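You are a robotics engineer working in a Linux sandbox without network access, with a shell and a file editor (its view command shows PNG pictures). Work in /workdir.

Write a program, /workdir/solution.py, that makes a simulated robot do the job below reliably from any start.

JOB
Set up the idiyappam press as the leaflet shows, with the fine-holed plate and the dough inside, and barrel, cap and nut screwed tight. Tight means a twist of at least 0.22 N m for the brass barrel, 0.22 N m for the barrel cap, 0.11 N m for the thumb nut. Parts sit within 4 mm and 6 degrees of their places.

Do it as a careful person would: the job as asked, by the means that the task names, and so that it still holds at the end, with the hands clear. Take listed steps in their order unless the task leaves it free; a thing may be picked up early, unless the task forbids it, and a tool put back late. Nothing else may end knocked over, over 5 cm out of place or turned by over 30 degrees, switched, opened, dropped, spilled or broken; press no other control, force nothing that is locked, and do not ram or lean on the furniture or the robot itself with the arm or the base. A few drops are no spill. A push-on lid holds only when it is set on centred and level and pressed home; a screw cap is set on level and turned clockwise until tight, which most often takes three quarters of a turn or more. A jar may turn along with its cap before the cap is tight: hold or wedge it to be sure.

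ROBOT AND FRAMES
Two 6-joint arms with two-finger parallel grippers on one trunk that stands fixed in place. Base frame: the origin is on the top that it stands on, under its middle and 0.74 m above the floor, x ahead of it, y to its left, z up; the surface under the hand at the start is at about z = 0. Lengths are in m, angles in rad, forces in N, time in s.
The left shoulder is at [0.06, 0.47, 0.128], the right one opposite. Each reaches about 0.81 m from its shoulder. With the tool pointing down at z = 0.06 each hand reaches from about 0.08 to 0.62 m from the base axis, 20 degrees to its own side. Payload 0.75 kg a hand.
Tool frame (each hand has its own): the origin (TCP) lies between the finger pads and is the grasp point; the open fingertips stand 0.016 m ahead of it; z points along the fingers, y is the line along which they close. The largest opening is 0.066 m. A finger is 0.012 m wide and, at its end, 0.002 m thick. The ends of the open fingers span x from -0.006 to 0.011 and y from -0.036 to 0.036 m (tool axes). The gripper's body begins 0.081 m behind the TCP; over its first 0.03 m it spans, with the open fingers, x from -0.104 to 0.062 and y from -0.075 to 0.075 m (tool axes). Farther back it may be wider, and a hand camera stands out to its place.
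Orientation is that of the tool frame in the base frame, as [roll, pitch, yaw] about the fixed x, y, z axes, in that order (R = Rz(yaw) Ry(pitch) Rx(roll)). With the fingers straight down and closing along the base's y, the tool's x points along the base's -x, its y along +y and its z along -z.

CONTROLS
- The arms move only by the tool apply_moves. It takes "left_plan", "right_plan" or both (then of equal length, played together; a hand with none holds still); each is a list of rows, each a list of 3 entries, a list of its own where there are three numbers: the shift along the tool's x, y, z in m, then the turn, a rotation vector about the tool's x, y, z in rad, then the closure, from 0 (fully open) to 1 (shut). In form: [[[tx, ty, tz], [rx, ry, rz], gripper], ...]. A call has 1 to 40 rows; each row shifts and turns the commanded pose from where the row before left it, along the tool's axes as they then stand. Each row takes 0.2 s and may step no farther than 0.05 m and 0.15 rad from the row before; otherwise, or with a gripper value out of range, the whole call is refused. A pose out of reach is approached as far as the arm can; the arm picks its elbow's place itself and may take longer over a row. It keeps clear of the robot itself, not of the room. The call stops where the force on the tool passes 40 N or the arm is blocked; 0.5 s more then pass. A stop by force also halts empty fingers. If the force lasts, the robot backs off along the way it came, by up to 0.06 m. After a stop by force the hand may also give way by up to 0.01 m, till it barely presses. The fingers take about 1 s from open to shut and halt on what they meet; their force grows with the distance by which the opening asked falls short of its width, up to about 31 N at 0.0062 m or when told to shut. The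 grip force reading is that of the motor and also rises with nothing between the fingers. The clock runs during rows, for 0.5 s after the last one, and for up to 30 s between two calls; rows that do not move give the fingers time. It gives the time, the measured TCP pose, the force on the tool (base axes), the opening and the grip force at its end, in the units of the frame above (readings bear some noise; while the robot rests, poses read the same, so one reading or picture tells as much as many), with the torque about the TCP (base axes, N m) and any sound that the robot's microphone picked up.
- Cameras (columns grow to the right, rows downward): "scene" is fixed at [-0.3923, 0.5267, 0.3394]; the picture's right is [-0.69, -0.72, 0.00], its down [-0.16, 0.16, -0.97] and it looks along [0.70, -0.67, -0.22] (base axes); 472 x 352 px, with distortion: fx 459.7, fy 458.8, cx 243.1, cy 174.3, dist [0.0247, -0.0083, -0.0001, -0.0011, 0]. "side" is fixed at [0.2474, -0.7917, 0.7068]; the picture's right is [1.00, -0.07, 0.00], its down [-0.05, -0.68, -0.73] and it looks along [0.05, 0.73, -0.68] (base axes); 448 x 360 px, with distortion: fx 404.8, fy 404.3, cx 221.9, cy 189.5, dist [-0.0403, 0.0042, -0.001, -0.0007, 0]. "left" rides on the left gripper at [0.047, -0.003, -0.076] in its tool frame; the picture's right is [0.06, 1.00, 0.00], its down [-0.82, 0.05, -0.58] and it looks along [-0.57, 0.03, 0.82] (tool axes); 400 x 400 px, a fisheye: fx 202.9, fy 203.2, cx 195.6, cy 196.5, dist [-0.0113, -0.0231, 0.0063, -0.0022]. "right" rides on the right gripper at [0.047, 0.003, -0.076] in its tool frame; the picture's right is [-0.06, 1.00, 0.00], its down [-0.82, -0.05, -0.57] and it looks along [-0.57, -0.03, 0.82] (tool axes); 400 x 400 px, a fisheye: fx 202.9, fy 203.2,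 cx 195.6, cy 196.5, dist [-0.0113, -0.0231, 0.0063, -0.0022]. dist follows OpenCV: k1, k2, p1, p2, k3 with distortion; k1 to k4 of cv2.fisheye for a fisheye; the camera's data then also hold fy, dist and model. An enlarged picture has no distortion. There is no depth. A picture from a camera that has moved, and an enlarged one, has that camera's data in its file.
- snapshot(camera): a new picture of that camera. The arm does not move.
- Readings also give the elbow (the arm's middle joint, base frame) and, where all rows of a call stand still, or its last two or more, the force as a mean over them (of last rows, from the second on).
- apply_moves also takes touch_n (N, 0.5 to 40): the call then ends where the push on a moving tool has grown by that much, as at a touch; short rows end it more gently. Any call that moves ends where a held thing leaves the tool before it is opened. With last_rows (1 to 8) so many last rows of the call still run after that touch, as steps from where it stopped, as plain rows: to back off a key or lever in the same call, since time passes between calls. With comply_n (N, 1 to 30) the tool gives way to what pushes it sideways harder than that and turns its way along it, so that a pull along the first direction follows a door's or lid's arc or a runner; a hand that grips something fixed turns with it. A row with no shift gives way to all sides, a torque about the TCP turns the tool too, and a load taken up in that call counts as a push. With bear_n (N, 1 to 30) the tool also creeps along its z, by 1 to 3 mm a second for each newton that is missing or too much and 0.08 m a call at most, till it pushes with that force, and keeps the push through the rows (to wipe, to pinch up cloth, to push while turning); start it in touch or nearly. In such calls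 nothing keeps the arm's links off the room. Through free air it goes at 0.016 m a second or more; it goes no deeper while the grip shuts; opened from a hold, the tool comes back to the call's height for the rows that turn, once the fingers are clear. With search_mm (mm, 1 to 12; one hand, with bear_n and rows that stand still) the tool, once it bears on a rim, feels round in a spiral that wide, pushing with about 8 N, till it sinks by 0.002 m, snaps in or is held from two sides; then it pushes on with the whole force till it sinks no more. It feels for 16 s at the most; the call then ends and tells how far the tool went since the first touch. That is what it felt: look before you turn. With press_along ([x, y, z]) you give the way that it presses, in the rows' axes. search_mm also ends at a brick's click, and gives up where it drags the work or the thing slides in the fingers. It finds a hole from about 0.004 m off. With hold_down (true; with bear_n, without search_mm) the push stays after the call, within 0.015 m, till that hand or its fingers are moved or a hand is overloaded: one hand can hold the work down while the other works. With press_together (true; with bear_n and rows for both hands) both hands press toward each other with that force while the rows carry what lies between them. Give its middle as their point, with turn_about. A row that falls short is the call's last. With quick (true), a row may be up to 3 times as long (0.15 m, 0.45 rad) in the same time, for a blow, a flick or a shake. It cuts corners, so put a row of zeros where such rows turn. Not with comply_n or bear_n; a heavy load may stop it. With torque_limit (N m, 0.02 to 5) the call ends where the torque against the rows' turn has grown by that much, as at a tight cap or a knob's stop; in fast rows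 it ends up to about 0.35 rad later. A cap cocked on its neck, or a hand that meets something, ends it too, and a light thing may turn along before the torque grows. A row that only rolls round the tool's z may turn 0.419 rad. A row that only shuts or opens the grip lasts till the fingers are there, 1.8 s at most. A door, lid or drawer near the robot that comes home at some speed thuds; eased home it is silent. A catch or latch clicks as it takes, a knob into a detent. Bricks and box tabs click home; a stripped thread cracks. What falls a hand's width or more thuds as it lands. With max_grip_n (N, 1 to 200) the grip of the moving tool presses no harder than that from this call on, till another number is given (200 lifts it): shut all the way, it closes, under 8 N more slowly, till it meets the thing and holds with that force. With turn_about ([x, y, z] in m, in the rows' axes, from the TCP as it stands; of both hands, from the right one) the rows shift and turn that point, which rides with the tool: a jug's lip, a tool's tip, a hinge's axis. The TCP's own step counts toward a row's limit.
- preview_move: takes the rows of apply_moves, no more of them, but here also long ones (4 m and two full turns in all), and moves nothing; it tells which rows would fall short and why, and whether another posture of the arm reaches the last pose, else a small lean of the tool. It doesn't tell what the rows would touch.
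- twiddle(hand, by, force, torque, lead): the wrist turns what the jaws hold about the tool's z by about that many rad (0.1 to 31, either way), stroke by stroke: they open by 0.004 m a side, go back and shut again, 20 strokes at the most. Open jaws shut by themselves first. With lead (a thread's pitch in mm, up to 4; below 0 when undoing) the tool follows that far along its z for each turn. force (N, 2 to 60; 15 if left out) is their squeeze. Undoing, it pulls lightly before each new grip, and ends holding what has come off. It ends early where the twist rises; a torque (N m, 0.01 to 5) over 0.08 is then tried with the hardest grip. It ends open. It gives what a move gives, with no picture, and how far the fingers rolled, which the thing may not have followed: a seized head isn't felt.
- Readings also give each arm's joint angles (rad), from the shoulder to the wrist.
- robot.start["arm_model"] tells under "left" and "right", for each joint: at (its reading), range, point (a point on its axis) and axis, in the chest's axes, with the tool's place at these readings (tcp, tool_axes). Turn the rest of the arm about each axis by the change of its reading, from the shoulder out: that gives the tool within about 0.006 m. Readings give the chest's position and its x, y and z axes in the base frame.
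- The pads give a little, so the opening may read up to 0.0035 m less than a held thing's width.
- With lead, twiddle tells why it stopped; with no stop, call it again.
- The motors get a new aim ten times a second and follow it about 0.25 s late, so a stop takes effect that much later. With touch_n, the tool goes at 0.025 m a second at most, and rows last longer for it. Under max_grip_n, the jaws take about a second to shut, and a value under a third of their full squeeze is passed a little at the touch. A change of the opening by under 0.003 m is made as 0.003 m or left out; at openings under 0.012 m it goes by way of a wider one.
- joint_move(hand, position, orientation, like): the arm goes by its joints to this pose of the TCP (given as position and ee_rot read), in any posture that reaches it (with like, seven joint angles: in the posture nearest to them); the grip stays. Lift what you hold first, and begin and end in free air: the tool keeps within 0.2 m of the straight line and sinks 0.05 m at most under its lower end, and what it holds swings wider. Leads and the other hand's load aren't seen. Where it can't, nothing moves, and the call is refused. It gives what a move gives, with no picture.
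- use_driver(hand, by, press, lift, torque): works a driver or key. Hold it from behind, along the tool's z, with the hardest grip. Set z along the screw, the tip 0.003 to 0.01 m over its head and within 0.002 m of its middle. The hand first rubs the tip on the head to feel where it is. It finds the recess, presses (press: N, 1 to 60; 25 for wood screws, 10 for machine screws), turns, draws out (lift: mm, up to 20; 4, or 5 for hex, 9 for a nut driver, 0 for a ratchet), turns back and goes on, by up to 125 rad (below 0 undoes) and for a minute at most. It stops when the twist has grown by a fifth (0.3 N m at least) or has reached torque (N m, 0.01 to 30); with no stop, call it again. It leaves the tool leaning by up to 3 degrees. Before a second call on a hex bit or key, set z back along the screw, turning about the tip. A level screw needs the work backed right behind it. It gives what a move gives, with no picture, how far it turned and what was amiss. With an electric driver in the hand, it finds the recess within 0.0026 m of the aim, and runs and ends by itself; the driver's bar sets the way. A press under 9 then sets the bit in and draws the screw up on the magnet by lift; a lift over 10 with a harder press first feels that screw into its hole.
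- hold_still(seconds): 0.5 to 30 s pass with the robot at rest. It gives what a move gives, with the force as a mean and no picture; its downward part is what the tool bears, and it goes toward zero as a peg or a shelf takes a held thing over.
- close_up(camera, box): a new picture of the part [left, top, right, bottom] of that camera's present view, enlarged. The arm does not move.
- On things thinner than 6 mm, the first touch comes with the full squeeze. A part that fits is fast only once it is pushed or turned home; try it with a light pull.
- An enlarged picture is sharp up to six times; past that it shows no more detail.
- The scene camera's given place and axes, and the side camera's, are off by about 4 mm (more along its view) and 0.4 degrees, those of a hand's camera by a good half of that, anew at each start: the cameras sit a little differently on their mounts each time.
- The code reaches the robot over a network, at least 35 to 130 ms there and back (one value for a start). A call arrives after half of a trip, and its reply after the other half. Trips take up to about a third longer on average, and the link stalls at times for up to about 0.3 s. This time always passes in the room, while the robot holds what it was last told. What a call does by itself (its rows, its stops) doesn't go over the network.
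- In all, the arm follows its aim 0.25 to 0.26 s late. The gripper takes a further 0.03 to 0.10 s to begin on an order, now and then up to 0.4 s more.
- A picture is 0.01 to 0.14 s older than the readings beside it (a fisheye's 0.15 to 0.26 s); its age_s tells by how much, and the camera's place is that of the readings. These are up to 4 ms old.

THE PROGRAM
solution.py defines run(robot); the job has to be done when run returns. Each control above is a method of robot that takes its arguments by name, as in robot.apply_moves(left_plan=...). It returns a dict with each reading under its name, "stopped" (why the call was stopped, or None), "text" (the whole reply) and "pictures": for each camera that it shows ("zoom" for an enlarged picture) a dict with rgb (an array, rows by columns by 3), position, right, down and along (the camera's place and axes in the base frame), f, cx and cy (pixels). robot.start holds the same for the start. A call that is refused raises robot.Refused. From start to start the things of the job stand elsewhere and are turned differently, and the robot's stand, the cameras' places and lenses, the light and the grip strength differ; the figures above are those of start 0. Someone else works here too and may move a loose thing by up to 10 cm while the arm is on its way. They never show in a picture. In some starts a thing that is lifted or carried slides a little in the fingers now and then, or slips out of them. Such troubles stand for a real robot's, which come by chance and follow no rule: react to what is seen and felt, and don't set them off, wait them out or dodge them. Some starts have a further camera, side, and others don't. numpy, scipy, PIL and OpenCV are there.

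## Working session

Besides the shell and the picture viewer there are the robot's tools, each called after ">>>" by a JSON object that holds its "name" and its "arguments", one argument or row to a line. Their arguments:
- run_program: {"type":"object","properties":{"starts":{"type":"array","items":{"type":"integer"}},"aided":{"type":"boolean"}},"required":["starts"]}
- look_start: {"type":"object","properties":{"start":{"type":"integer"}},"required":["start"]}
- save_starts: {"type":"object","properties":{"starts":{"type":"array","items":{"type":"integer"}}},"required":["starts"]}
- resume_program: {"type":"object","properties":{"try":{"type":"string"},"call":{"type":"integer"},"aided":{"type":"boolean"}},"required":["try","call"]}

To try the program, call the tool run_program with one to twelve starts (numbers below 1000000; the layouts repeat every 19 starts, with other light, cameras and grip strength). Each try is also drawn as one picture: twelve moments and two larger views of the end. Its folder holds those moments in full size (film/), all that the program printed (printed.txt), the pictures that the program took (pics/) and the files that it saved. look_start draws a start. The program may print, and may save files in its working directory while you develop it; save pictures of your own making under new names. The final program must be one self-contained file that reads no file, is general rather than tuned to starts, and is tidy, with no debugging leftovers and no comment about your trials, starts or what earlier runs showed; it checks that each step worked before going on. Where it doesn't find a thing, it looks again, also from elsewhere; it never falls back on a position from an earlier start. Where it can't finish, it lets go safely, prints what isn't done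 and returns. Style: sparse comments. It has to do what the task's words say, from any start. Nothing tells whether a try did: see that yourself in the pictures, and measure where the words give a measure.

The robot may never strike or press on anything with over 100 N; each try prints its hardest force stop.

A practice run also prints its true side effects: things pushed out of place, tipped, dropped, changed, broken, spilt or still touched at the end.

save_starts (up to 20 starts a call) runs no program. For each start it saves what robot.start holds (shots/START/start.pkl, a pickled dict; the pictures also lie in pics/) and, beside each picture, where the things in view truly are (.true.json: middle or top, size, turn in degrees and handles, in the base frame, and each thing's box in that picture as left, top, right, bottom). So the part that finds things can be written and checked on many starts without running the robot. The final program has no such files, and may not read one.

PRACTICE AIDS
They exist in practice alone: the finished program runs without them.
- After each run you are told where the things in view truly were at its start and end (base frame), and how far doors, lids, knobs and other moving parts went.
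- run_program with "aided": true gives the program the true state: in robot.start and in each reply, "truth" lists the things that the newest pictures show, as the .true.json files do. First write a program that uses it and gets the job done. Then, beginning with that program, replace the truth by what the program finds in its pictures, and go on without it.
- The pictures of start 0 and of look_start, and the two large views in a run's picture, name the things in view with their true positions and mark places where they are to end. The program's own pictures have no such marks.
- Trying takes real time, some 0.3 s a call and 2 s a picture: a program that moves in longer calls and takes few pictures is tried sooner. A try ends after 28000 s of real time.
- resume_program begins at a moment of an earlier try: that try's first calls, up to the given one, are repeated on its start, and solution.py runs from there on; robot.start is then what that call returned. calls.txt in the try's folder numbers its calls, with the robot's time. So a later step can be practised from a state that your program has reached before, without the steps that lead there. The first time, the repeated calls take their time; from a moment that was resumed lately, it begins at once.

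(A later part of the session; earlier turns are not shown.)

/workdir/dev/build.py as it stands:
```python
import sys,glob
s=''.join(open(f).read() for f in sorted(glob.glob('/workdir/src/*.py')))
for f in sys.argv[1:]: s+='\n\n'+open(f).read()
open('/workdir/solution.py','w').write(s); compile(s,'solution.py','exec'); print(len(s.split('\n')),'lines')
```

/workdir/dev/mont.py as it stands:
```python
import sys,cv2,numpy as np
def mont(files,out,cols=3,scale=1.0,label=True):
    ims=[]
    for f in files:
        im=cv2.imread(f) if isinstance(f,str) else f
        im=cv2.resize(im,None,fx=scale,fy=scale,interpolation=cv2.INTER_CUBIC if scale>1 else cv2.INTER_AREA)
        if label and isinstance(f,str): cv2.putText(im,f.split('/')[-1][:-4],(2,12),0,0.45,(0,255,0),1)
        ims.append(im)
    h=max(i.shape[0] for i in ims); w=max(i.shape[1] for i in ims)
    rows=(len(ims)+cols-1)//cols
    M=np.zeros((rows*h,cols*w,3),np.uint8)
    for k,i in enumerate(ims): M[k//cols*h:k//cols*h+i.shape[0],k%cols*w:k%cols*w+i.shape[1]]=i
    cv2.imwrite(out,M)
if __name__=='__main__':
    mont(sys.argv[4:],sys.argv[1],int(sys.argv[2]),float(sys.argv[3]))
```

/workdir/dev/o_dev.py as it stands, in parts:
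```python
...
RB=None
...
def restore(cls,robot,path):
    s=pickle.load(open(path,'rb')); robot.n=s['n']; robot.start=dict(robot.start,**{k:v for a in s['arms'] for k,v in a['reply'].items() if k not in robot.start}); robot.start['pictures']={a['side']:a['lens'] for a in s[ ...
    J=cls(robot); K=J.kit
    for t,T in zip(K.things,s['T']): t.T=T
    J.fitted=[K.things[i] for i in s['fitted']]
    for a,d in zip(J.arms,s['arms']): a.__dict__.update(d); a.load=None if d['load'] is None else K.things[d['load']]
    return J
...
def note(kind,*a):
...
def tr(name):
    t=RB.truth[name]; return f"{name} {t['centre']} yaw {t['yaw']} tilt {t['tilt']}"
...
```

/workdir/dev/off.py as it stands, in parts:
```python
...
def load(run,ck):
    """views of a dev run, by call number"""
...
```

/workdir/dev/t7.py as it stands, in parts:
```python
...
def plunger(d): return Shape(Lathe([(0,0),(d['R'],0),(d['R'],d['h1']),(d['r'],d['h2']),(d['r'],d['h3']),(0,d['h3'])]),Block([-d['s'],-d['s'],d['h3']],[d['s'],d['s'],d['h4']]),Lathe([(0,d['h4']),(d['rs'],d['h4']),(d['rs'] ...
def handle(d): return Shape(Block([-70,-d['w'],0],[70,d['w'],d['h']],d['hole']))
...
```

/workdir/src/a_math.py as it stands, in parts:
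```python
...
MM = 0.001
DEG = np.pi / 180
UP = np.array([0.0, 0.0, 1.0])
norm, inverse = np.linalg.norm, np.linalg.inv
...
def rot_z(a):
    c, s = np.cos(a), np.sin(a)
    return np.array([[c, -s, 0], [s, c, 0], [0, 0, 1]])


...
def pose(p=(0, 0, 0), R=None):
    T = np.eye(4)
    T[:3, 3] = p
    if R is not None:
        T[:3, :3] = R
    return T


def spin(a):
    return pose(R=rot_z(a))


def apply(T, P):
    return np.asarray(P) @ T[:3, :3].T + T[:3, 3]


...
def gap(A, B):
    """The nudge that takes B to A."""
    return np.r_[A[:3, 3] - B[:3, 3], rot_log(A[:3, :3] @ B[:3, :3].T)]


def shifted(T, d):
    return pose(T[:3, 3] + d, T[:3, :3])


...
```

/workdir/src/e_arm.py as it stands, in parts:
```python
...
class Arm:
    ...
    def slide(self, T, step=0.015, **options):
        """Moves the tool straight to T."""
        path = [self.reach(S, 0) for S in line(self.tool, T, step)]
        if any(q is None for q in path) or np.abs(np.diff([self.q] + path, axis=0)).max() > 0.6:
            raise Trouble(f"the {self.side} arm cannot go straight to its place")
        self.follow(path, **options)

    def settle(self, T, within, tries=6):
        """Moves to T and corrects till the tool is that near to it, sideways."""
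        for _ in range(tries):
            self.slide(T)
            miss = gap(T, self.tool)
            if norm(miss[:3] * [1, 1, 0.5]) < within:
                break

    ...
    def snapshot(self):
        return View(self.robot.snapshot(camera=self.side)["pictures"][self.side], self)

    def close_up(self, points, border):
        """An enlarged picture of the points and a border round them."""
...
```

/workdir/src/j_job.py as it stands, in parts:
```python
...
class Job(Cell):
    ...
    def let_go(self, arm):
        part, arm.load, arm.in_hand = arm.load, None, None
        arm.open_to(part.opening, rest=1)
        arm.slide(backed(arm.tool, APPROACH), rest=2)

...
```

>>> {"name": "resume_program", "arguments": {
  "try": "030_start0",
  "call": 284,
  "aided": true
}}

```text
start 0: the program ran to its end; ended at 777 s after 79 calls; force stops 0; side effects: press handle is still touched; press nut is still touched; picture: runs/033_start0/film.png
truly, at the start (base frame, m): press stand middle [0.288, -0.08, 0.036], turned -119.0 degrees; fine-holed plate middle [0.416, 0.177, 0.026], turned -92.0 degrees; dough roll middle [0.211, 0.283, 0.027], turned -58.0 degrees; brass plunger middle [0.253, -0.29, 0.053], turned 158.0 degrees; cross handle middle [0.437, -0.178, 0.008], turned -89.0 degrees; brass barrel middle [0.24, 0.124, 0.029], turned 37.0 degrees; barrel cap middle [0.287, -0.397, 0.012], turned 59.0 degrees; thumb nut middle [0.536, -0.312, 0.01], turned -102.0 degrees; slotted plate middle [0.413, 0.097, 0.026], turned -62.0 degrees; plate rest middle [0.416, 0.177, 0.011], turned -92.0 degrees; star plate middle [0.418, 0.257, 0.026], turned -92.0 degrees; leaflet middle [0.645, -0.022, 0.133], turned -84.0 degrees;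 steel saucer middle [0.211, 0.283, 0.006], turned -58.0 degrees
truly, at the end (base frame, m): press stand middle [0.288, -0.081, 0.036], turned -119.0 degrees; brass plunger middle [0.286, -0.081, 0.171], turned 144.0 degrees; cross handle middle [0.285, -0.08, 0.204], turned -116.0 degrees; brass barrel middle [0.287, -0.081, 0.1], turned -120.0 degrees; barrel cap middle [0.287, -0.081, 0.14], turned -49.0 degrees; thumb nut middle [0.285, -0.08, 0.222], turned -69.0 degrees; slotted plate middle [0.413, 0.097, 0.026], turned -62.0 degrees; plate rest middle [0.416, 0.177, 0.011], turned -92.0 degrees; star plate middle [0.418, 0.257, 0.026], turned -92.0 degrees; leaflet middle [0.645, -0.022, 0.133], turned -84.0 degrees; steel saucer middle [0.211, 0.283, 0.006], turned -58.0 degrees
q6 2.30 z 236.0 Mz 0.03 w27.5 g9.2 right joints allow a turn about the tool's z of: [0.698, -5.236]
     0.229/124.0 0.173/152.0 0.207/-109.0 0.036/-119.0
q6 2.30 z 237.0 Mz 0.0 w27.5 g9.2 right joints allow a turn about the tool's z of: [0.698, -5.236]
     0.228/-160.0 0.173/151.0 0.206/-110.0 0.036/-119.0
q6 2.31 z 236.7 Mz 0.03 w27.5 g8.3 right joints allow a turn about the tool's z of: [0.698, -5.236]
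     0.228/-84.0 0.174/151.0 0.207/-110.0 0.036/-119.0
q6 2.30 z 235.1 Mz 0.01 w27.3 g8.6 right joints allow a turn about the tool's z of: [0.698, -5.236]
     0.227/-8.0 0.173/150.0 0.207/-111.0 0.036/-119.0
q6 2.31 z 234.1 Mz 0.04 w26.5 g9.1 right joints allow a turn about the tool's z of: [0.698, -5.236]
     0.225/73.0 0.172/151.0 0.206/-110.0 0.036/-119.0
q6 2.30 z 232.3 Mz 0.02 w26.5 g8.7 right joints allow a turn about the tool's z of: [0.698, -5.236]
     0.223/147.0 0.171/149.0 0.205/-111.0 0.036/-119.0
q6 2.30 z 236.8 Mz 0.03 w26.9 g8.2 right joints allow a turn about the tool's z of: [0.698, -5.236]
     0.225/-139.0 0.174/150.0 0.207/-111.0 0.036/-119.0
q6 0.89 z 236.2 Mz -0.06 w27.3 g8.8 right joints allow a turn about the tool's z of: [2.094, -3.84] | stopped in row 27 (right hand): the torque g
     0.225/19.0 0.174/151.0 0.207/-110.0 0.036/-119.0
-- run in: call 353, t 609/743
q6 0.88 z 232.2 Mz 0.01 w26.7 g29.5 right joints allow a turn about the tool's z of: [2.094, -3.84]
0.17 q6 1.26 z 232.1 Mz 0.11 w26.7 g29.1 right joints allow a turn about the tool's z of: [1.745, -4.189]
     0.221/-3.0 0.17/148.0 0.204/-113.0 0.036/-119.0
0.1 q6 1.66 z 232.5 Mz 0.16 w26.7 g29.4 right joints allow a turn about the tool's z of: [1.222, -4.712]
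     0.222/-26.0 0.171/147.0 0.204/-114.0 0.036/-119.0
0.1 q6 2.05 z 233.3 Mz 0.22 w26.7 g29.6 right joints allow a turn about the tool's z of: [0.873, -5.061]
     0.222/-47.0 0.171/145.0 0.205/-116.0 0.036/-119.0
0.1 q6 2.44 z 232.9 Mz 0.27 w26.7 g29.4 right joints allow a turn about the tool's z of: [0.524, -5.411]
     0.222/-69.0 0.171/144.0 0.204/-116.0 0.036/-119.0
```

```bash
cd /workdir; python3 -c "
import pickle
L=pickle.load(open('runs/033_start0/log.pkl','rb'))
for n,k,r in L:
    if r['call']>322 and r['call']<357 and n!='snapshot':
        p=k.get('right_plan') or [[k.get('position',[0]*3),[0,0,0],0]]; print(r['call'],n[:5],len(p),[round(sum(x[0][i] for x in p)*1e3,1) for i in range(3)],round(sum(x[1][2] for x in p),2),round(p[0][2],2),r['right_position'],r['right_ft_force'],r['right_gripper_width'],r['time_s'])
print([r['text'] for n,k,r in L if r['call']==352][0][-300:])
"
```

```text
324 apply 1 [0.0, 0.0, 0.0] 0.0 0.42 [0.2888, -0.0844, 0.236] [-0.9, -2.5, -1.8] 0.0384 691.3
325 apply 13 [0.0, 0.0, 0.0] -5.01 0.42 [0.2899, -0.0848, 0.2367] [-4.2, -5.8, -2.2] 0.0384 694.5
326 apply 1 [-3.5, 0.4, -10.9] 0.02 0.42 [0.2899, -0.0851, 0.2382] [2.3, 3.9, -0.9] 0.0384 695.3
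327 apply 1 [-0.6, -1.2, 0.2] -0.01 0.42 [0.2896, -0.0852, 0.2386] [2.1, 4.3, -0.5] 0.0384 696.0
328 apply 1 [-0.2, 0.1, 0.4] -0.0 0.42 [0.2895, -0.0855, 0.2394] [4.6, 7.6, 3.3] 0.0384 696.8
329 apply 1 [-0.1, 0.0, 0.6] -0.0 0.42 [0.2892, -0.0859, 0.2391] [4.4, 7.1, 2.8] 0.0384 697.6
330 apply 1 [1.2, -0.6, 6.2] -0.0 0.42 [0.2887, -0.0858, 0.2387] [0.3, -0.4, -0.7] 0.0384 698.4
331 apply 1 [0.9, -0.6, 4.6] -0.0 0.42 [0.2887, -0.0857, 0.2383] [-0.1, -3.5, -0.7] 0.0384 699.1
332 apply 3 [0.0, 0.0, 0.0] 0.0 1.0 [0.2876, -0.0844, 0.2365] [0.5, -0.4, 2.1] 0.0265 701.3
333 apply 36 [0.0, 0.0, 0.8] 5.0 1.0 [0.2873, -0.0844, 0.2342] [-1.0, -0.2, 0.1] 0.0265 709.1
335 apply 1 [0.0, 0.0, 0.0] 0.0 0.42 [0.2875, -0.0845, 0.2343] [-1.4, -2.7, -1.8] 0.0384 710.2
336 apply 13 [0.0, 0.0, 0.0] -5.02 0.42 [0.2874, -0.0844, 0.2342] [0.7, 0.2, -0.5] 0.0384 713.5
337 apply 1 [1.6, 1.1, -2.0] 0.01 0.42 [0.287, -0.0848, 0.2378] [-3.5, -5.7, -1.1] 0.0384 714.2
338 apply 1 [0.3, 0.9, -0.1] 0.0 0.42 [0.2886, -0.0841, 0.2367] [2.7, 3.9, 2.3] 0.0384 715.0
339 apply 1 [-3.4, 0.7, -8.5] -0.0 0.42 [0.2886, -0.0853, 0.2381] [3.7, 6.2, 2.9] 0.0384 715.8
340 apply 3 [0.0, 0.0, 0.0] 0.0 1.0 [0.2882, -0.0856, 0.2377] [2.7, 6.1, -0.4] 0.0271 717.8
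341 apply 36 [0.0, 0.0, 0.8] 5.0 1.0 [0.287, -0.0859, 0.2388] [1.0, 2.5, -0.7] 0.0269 725.5
343 apply 1 [0.0, 0.0, 0.0] 0.0 0.42 [0.2875, -0.0861, 0.239] [1.3, 1.5, -1.3] 0.0378 726.6
344 apply 13 [0.0, 0.0, 0.0] -5.0 0.42 [0.2877, -0.0859, 0.2419] [0.5, -0.9, -1.8] 0.0378 729.8
345 apply 1 [0.7, -0.3, 2.7] 0.01 0.42 [0.2879, -0.0854, 0.242] [2.2, 3.8, 3.8] 0.0378 730.5
346 apply 1 [0.5, 0.3, 2.4] -0.0 0.42 [0.2884, -0.0851, 0.2404] [2.9, 3.4, 3.0] 0.0378 731.3
347 apply 1 [0.5, 0.0, 3.1] -0.0 0.42 [0.2887, -0.0858, 0.2386] [2.0, 2.1, 2.4] 0.0378 732.1
348 apply 1 [0.3, -0.8, 2.6] -0.0 0.42 [0.2883, -0.085, 0.2362] [-1.4, -1.9, -1.7] 0.0378 732.9
349 apply 1 [1.3, -0.0, -0.8] -0.0 0.42 [0.2885, -0.0851, 0.2359] [-3.9, -5.1, -3.7] 0.0378 733.6
350 apply 1 [-1.7, 0.8, -8.0] -0.0 0.42 [0.2894, -0.0859, 0.237] [2.0, 2.9, 0.4] 0.0378 734.4
351 apply 3 [0.0, 0.0, 0.0] 0.0 1.0 [0.2888, -0.0853, 0.2366] [1.6, 3.6, 0.5] 0.0273 736.6
352 apply 36 [0.0, 0.0, 0.8] 5.0 1.0 [0.287, -0.0845, 0.2381] [-1.2, -2.3, -3.5] 0.0273 743.4
354 joint 1 [286.6, -84.6, 243.1] 0 0 [0.2877, -0.0835, 0.2343] [3.0, 5.1, 4.2] 0.0273 744.3
355 apply 3 [0.0, 0.0, 0.0] 0.0 1.0 [0.2876, -0.0836, 0.2341] [0.0, 0.3, 2.9] 0.0267 745.4
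356 apply 27 [0.0, 0.0, 0.0] 0.4 1.0 [0.2868, -0.0839, 0.234] [-1.3, -2.2, -1.1] 0.0267 752.2
7, -0.3401, 0.394]
right joints allow a turn about the tool's z of: [2.094, -3.84]
chest position: [0.0001, -0.0001, 0.1279]
chest axes: [[1.0, 0.0, 0.0], [0.0, 1.0, 0.0], [0.0, 0.0, 1.0]]
stopped in row 27 (right hand): the torque grew by the amount asked; the commanded pose is now the measured one
```

```bash
cd /workdir; cat > dev/o_e.py <<'E'
def z(arm): arm.snapshot(); return [RB.truth[n]['centre'][2] for n in('brass plunger','cross handle')]
def go(robot):
    J=restore(Job,robot,'/workdir/runs/025_start0/ck_245.pkl'); K=J.kit; arm=J.arms[1]; T=pose(np.r_[K.handle.T[:2,3],0.199],K.handle.T[:3,:3])
    for h in (4,7,10,14,20):
        arm.slide(shifted(T,-h*MM*UP)@inverse(arm.in_hand),step=0.002,rest=8,free=False); a=z(arm); F=arm.reply['right_ft_force'][2]
        arm.slide(shifted(T,4*MM*UP)@inverse(arm.in_hand),step=0.002,rest=4,free=False); b=z(arm); arm.note(robot.hold_still(seconds=5)); print(h,a,F,b,z(arm))
    J.let_go(arm)
E
python3 dev/build.py dev/o_dev.py dev/o_x.py dev/o_e.py
```

```text
1409 lines
```

>>> {"name": "resume_program", "arguments": {
  "try": "025_start0",
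  "call": 245,
  "aided": true
}}

```text
start 0: the program ran to its end; ended at 618 s after 32 calls; force stops 0; side effects: none; picture: runs/034_start0/film.png
truly, at the start (base frame, m): press stand middle [0.288, -0.08, 0.036], turned -119.0 degrees; fine-holed plate middle [0.416, 0.177, 0.026], turned -92.0 degrees; dough roll middle [0.211, 0.283, 0.027], turned -58.0 degrees; brass plunger middle [0.253, -0.29, 0.053], turned 158.0 degrees; cross handle middle [0.437, -0.178, 0.008], turned -89.0 degrees; brass barrel middle [0.24, 0.124, 0.029], turned 37.0 degrees; barrel cap middle [0.287, -0.397, 0.012], turned 59.0 degrees; thumb nut middle [0.536, -0.312, 0.01], turned -102.0 degrees; slotted plate middle [0.413, 0.097, 0.026], turned -62.0 degrees; plate rest middle [0.416, 0.177, 0.011], turned -92.0 degrees; star plate middle [0.418, 0.257, 0.026], turned -92.0 degrees; leaflet middle [0.645, -0.022, 0.133], turned -84.0 degrees; steel saucer middle [0.211, 0.283, 0.006], turned -58.0 degrees
truly, at the end (base frame, m): press stand middle [0.288, -0.081, 0.036], turned -119.0 degrees; brass plunger middle [0.288, -0.081, 0.172], turned -88.0 degrees; cross handle middle [0.288, -0.082, 0.206], turned 4.0 degrees; brass barrel middle [0.288, -0.081, 0.1], turned -120.0 degrees; barrel cap middle [0.288, -0.081, 0.14], turned -49.0 degrees; thumb nut middle [0.536, -0.312, 0.01], turned -102.0 degrees; slotted plate middle [0.413, 0.097, 0.026], turned -62.0 degrees; steel saucer middle [0.211, 0.283, 0.006], turned -58.0 degrees; star plate middle [0.418, 0.257, 0.026], turned -92.0 degrees; plate rest middle [0.416, 0.177, 0.011], turned -92.0 degrees; leaflet middle [0.645, -0.022, 0.133], turned -84.0 degrees; steel canister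 middle [0.69, 0.52, 0.068], turned -76.0 degrees
4 [0.172, 0.205] 3.7 [0.173, 0.21] [0.173, 0.21]
7 [0.168, 0.202] 6.4 [0.173, 0.209] [0.173, 0.209]
10 [0.165, 0.198] 8.3 [0.173, 0.209] [0.173, 0.209]
14 [0.164, 0.197] 5.6 [0.172, 0.211] [0.172, 0.211]
20 [0.164, 0.197] 8.3 [0.172, 0.21] [0.172, 0.21]
```

```bash
cd /workdir; cat > dev/o_e.py <<'E'
def go(robot):
    J=restore(Job,robot,'/workdir/runs/023_start0/ck_198.pkl'); K=J.kit; arm=J.arms[1]; part=K.cap
    T0=pose(np.r_[K.plunger.T[:2,3],0.128],part.T[:3,:3])
    for d in ((1,0),(0,1.5),(-2,0),(0,-2.5),(3,0)):
        T=shifted(T0,np.r_[d,0]*MM); arm.settle(shifted(T,0.082*UP)@inverse(arm.in_hand),0.5*MM)
        arm.slide(shifted(T,0.051*UP)@inverse(arm.in_hand),step=0.002,rest=3,free=False)
        v=arm.close_up(apply(part.T,part.shape.points),0.02); cv2.imwrite(f'c{RB.n}.png',v.rgb[:,:,::-1])
        print(d,gap(part.T,T0)[:3]*1e3,RB.truth['brass plunger']['centre'],RB.truth['brass plunger']['tilt'],RB.truth['barrel cap']['centre'])
        arm.slide(shifted(T,0.1*UP)@inverse(arm.in_hand),step=0.004)
E
python3 dev/build.py dev/o_dev.py dev/o_x.py dev/o_e.py
```

```text
1411 lines
```

>>> {"name": "resume_program", "arguments": {
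  "try": "023_start0",
  "call": 198,
  "aided": true
}}

```text
start 0: the program ran to its end; ended at 471 s after 29 calls; force stops 0; side effects: press cap is still touched; picture: runs/035_start0/film.png
truly, at the start (base frame, m): press stand middle [0.288, -0.08, 0.036], turned -119.0 degrees; fine-holed plate middle [0.416, 0.177, 0.026], turned -92.0 degrees; dough roll middle [0.211, 0.283, 0.027], turned -58.0 degrees; brass plunger middle [0.253, -0.29, 0.053], turned 158.0 degrees; cross handle middle [0.437, -0.178, 0.008], turned -89.0 degrees; brass barrel middle [0.24, 0.124, 0.029], turned 37.0 degrees; barrel cap middle [0.287, -0.397, 0.012], turned 59.0 degrees; thumb nut middle [0.536, -0.312, 0.01], turned -102.0 degrees; slotted plate middle [0.413, 0.097, 0.026], turned -62.0 degrees; plate rest middle [0.416, 0.177, 0.011], turned -92.0 degrees; star plate middle [0.418, 0.257, 0.026], turned -92.0 degrees; leaflet middle [0.645, -0.022, 0.133], turned -84.0 degrees; steel saucer middle [0.211, 0.283, 0.006], turned -58.0 degrees
truly, at the end (base frame, m): press stand middle [0.288, -0.081, 0.036], turned -119.0 degrees; dough roll middle [0.287, -0.08, 0.099], turned 13.0 degrees; brass plunger middle [0.288, -0.081, 0.173], turned -89.0 degrees; cross handle middle [0.437, -0.178, 0.008], turned -89.0 degrees; brass barrel middle [0.288, -0.081, 0.1], turned -119.0 degrees; barrel cap middle [0.291, -0.081, 0.238], turned 131.0 degrees; thumb nut middle [0.536, -0.312, 0.01], turned -102.0 degrees; slotted plate middle [0.413, 0.097, 0.026], turned -62.0 degrees; steel saucer middle [0.211, 0.283, 0.006], turned -58.0 degrees; star plate middle [0.418, 0.257, 0.026], turned -92.0 degrees; plate rest middle [0.416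, 0.177, 0.011], turned -92.0 degrees; leaflet middle [0.645, -0.022, 0.133], turned -84.0 degrees; steel canister middle [0.69, 0.52, 0.068], turned -76.0 degrees
(1, 0) [ 0.62  0.64 52.41] [0.288, -0.081, 0.173] 0 [0.287, -0.08, 0.192]
(0, 1.5) [ 0.25  2.11 53.43] [0.287, -0.08, 0.173] 1 [0.287, -0.079, 0.193]
(-2, 0) [-2.22 -0.07 53.63] [0.286, -0.081, 0.171] 1 [0.285, -0.081, 0.193]
(0, -2.5) [ 0.65 -2.72 52.94] [0.287, -0.082, 0.171] 1 [0.287, -0.084, 0.193]
(3, 0) [ 2.97  0.43 52.91] [0.289, -0.081, 0.174] 1 [0.29, -0.081, 0.192]
```

```bash
cd /workdir; cat > dev/o_e.py <<'E'
def go(robot):
    J=restore(Job,robot,'/workdir/runs/025_start0/ck_238.pkl'); K=J.kit; arm=J.arms[1]; part=K.handle
    T0=pose(np.r_[K.plunger.T[:2,3],0.199],rot_z(-3*DEG)@part.T[:3,:3])
    for d,a in (((1,0),0),((0,1.5),0),((-2,0),0),((0,-2.5),0),((0,0),8),((0.7,0.7),-8),((0,0),16)):
        T=shifted(T0,np.r_[d,0]*MM)@spin(a*DEG); arm.settle(shifted(T,0.032*UP)@inverse(arm.in_hand),0.5*MM)
        arm.slide(shifted(T,0.008*UP)@inverse(arm.in_hand),step=0.002,rest=3,free=False)
        v=arm.close_up(apply(part.T,np.array([[0,0,0.016],[0,0,0.02]])),0.02); cv2.imwrite(f'c{RB.n}.png',v.rgb[:,:,::-1])
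        print(d,a,gap(part.T,T0)[:3]*1e3,tr('brass plunger'),RB.truth['cross handle']['centre'],RB.truth['cross handle']['yaw'])
        arm.slide(shifted(T,0.035*UP)@inverse(arm.in_hand),step=0.004)
E
python3 dev/build.py dev/o_dev.py dev/o_x.py dev/o_e.py
```

```text
1411 lines
```

>>> {"name": "resume_program", "arguments": {
  "try": "025_start0",
  "call": 238,
  "aided": true
}}

```text
start 0: the program ran to its end; ended at 605 s after 43 calls; force stops 0; side effects: press handle is still touched; picture: runs/036_start0/film.png
truly, at the start (base frame, m): press stand middle [0.288, -0.08, 0.036], turned -119.0 degrees; fine-holed plate middle [0.416, 0.177, 0.026], turned -92.0 degrees; dough roll middle [0.211, 0.283, 0.027], turned -58.0 degrees; brass plunger middle [0.253, -0.29, 0.053], turned 158.0 degrees; cross handle middle [0.437, -0.178, 0.008], turned -89.0 degrees; brass barrel middle [0.24, 0.124, 0.029], turned 37.0 degrees; barrel cap middle [0.287, -0.397, 0.012], turned 59.0 degrees; thumb nut middle [0.536, -0.312, 0.01], turned -102.0 degrees; slotted plate middle [0.413, 0.097, 0.026], turned -62.0 degrees; plate rest middle [0.416, 0.177, 0.011], turned -92.0 degrees; star plate middle [0.418, 0.257, 0.026], turned -92.0 degrees; leaflet middle [0.645, -0.022, 0.133], turned -84.0 degrees; steel saucer middle [0.211, 0.283, 0.006], turned -58.0 degrees
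truly, at the end (base frame, m): press stand middle [0.288, -0.081, 0.036], turned -119.0 degrees; brass plunger middle [0.287, -0.081, 0.173], turned -89.0 degrees; cross handle middle [0.287, -0.083, 0.242], turned 17.0 degrees; brass barrel middle [0.288, -0.081, 0.1], turned -120.0 degrees; barrel cap middle [0.288, -0.081, 0.14], turned -49.0 degrees; thumb nut middle [0.536, -0.312, 0.01], turned -102.0 degrees; slotted plate middle [0.413, 0.097, 0.026], turned -62.0 degrees; steel saucer middle [0.211, 0.283, 0.006], turned -58.0 degrees; star plate middle [0.418, 0.257, 0.026], turned -92.0 degrees; plate rest middle [0.416, 0.177, 0.011], turned -92.0 degrees; leaflet middle [0.645, -0.022, 0.133], turned -84.0 degrees; steel canister middle [0.69, 0.52, 0.068], turned -76.0 degrees
(1, 0) 0 [ 0.99 -0.27  8.36] brass plunger [0.288, -0.081, 0.173] yaw -89.0 tilt 0 [0.288, -0.081, 0.215] 1.0
(0, 1.5) 0 [0.42 1.31 6.96] brass plunger [0.288, -0.081, 0.174] yaw -89.0 tilt 0 [0.287, -0.08, 0.213] 1.0
(-2, 0) 0 [-1.92 -1.16 18.5 ] brass plunger [0.287, -0.082, 0.165] yaw -89.0 tilt 0 [0.285, -0.082, 0.225] 1.0
(0, -2.5) 0 [ 0.47 -1.75  8.69] brass plunger [0.288, -0.082, 0.17] yaw -89.0 tilt 1 [0.287, -0.083, 0.215] 1.0
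(0, 0) 8 [-0.37 -0.16  6.56] brass plunger [0.287, -0.081, 0.173] yaw -89.0 tilt 0 [0.287, -0.081, 0.213] 9.0
(0.7, 0.7) -8 [ 0.22 -0.49  7.27] brass plunger [0.287, -0.081, 0.173] yaw -89.0 tilt 0 [0.287, -0.082, 0.214] -7.0
(0, 0) 16 [ 0.64 -0.62 11.69] brass plunger [0.288, -0.082, 0.172] yaw -89.0 tilt 0 [0.288, -0.082, 0.218] 17.0
```

```bash
cd /workdir; python3 dev/mont.py /tmp/m.png 4 0.9 runs/035_start0/c[0-9]*.png runs/036_start0/c[0-9]*.png
```

```text
(no output)
```

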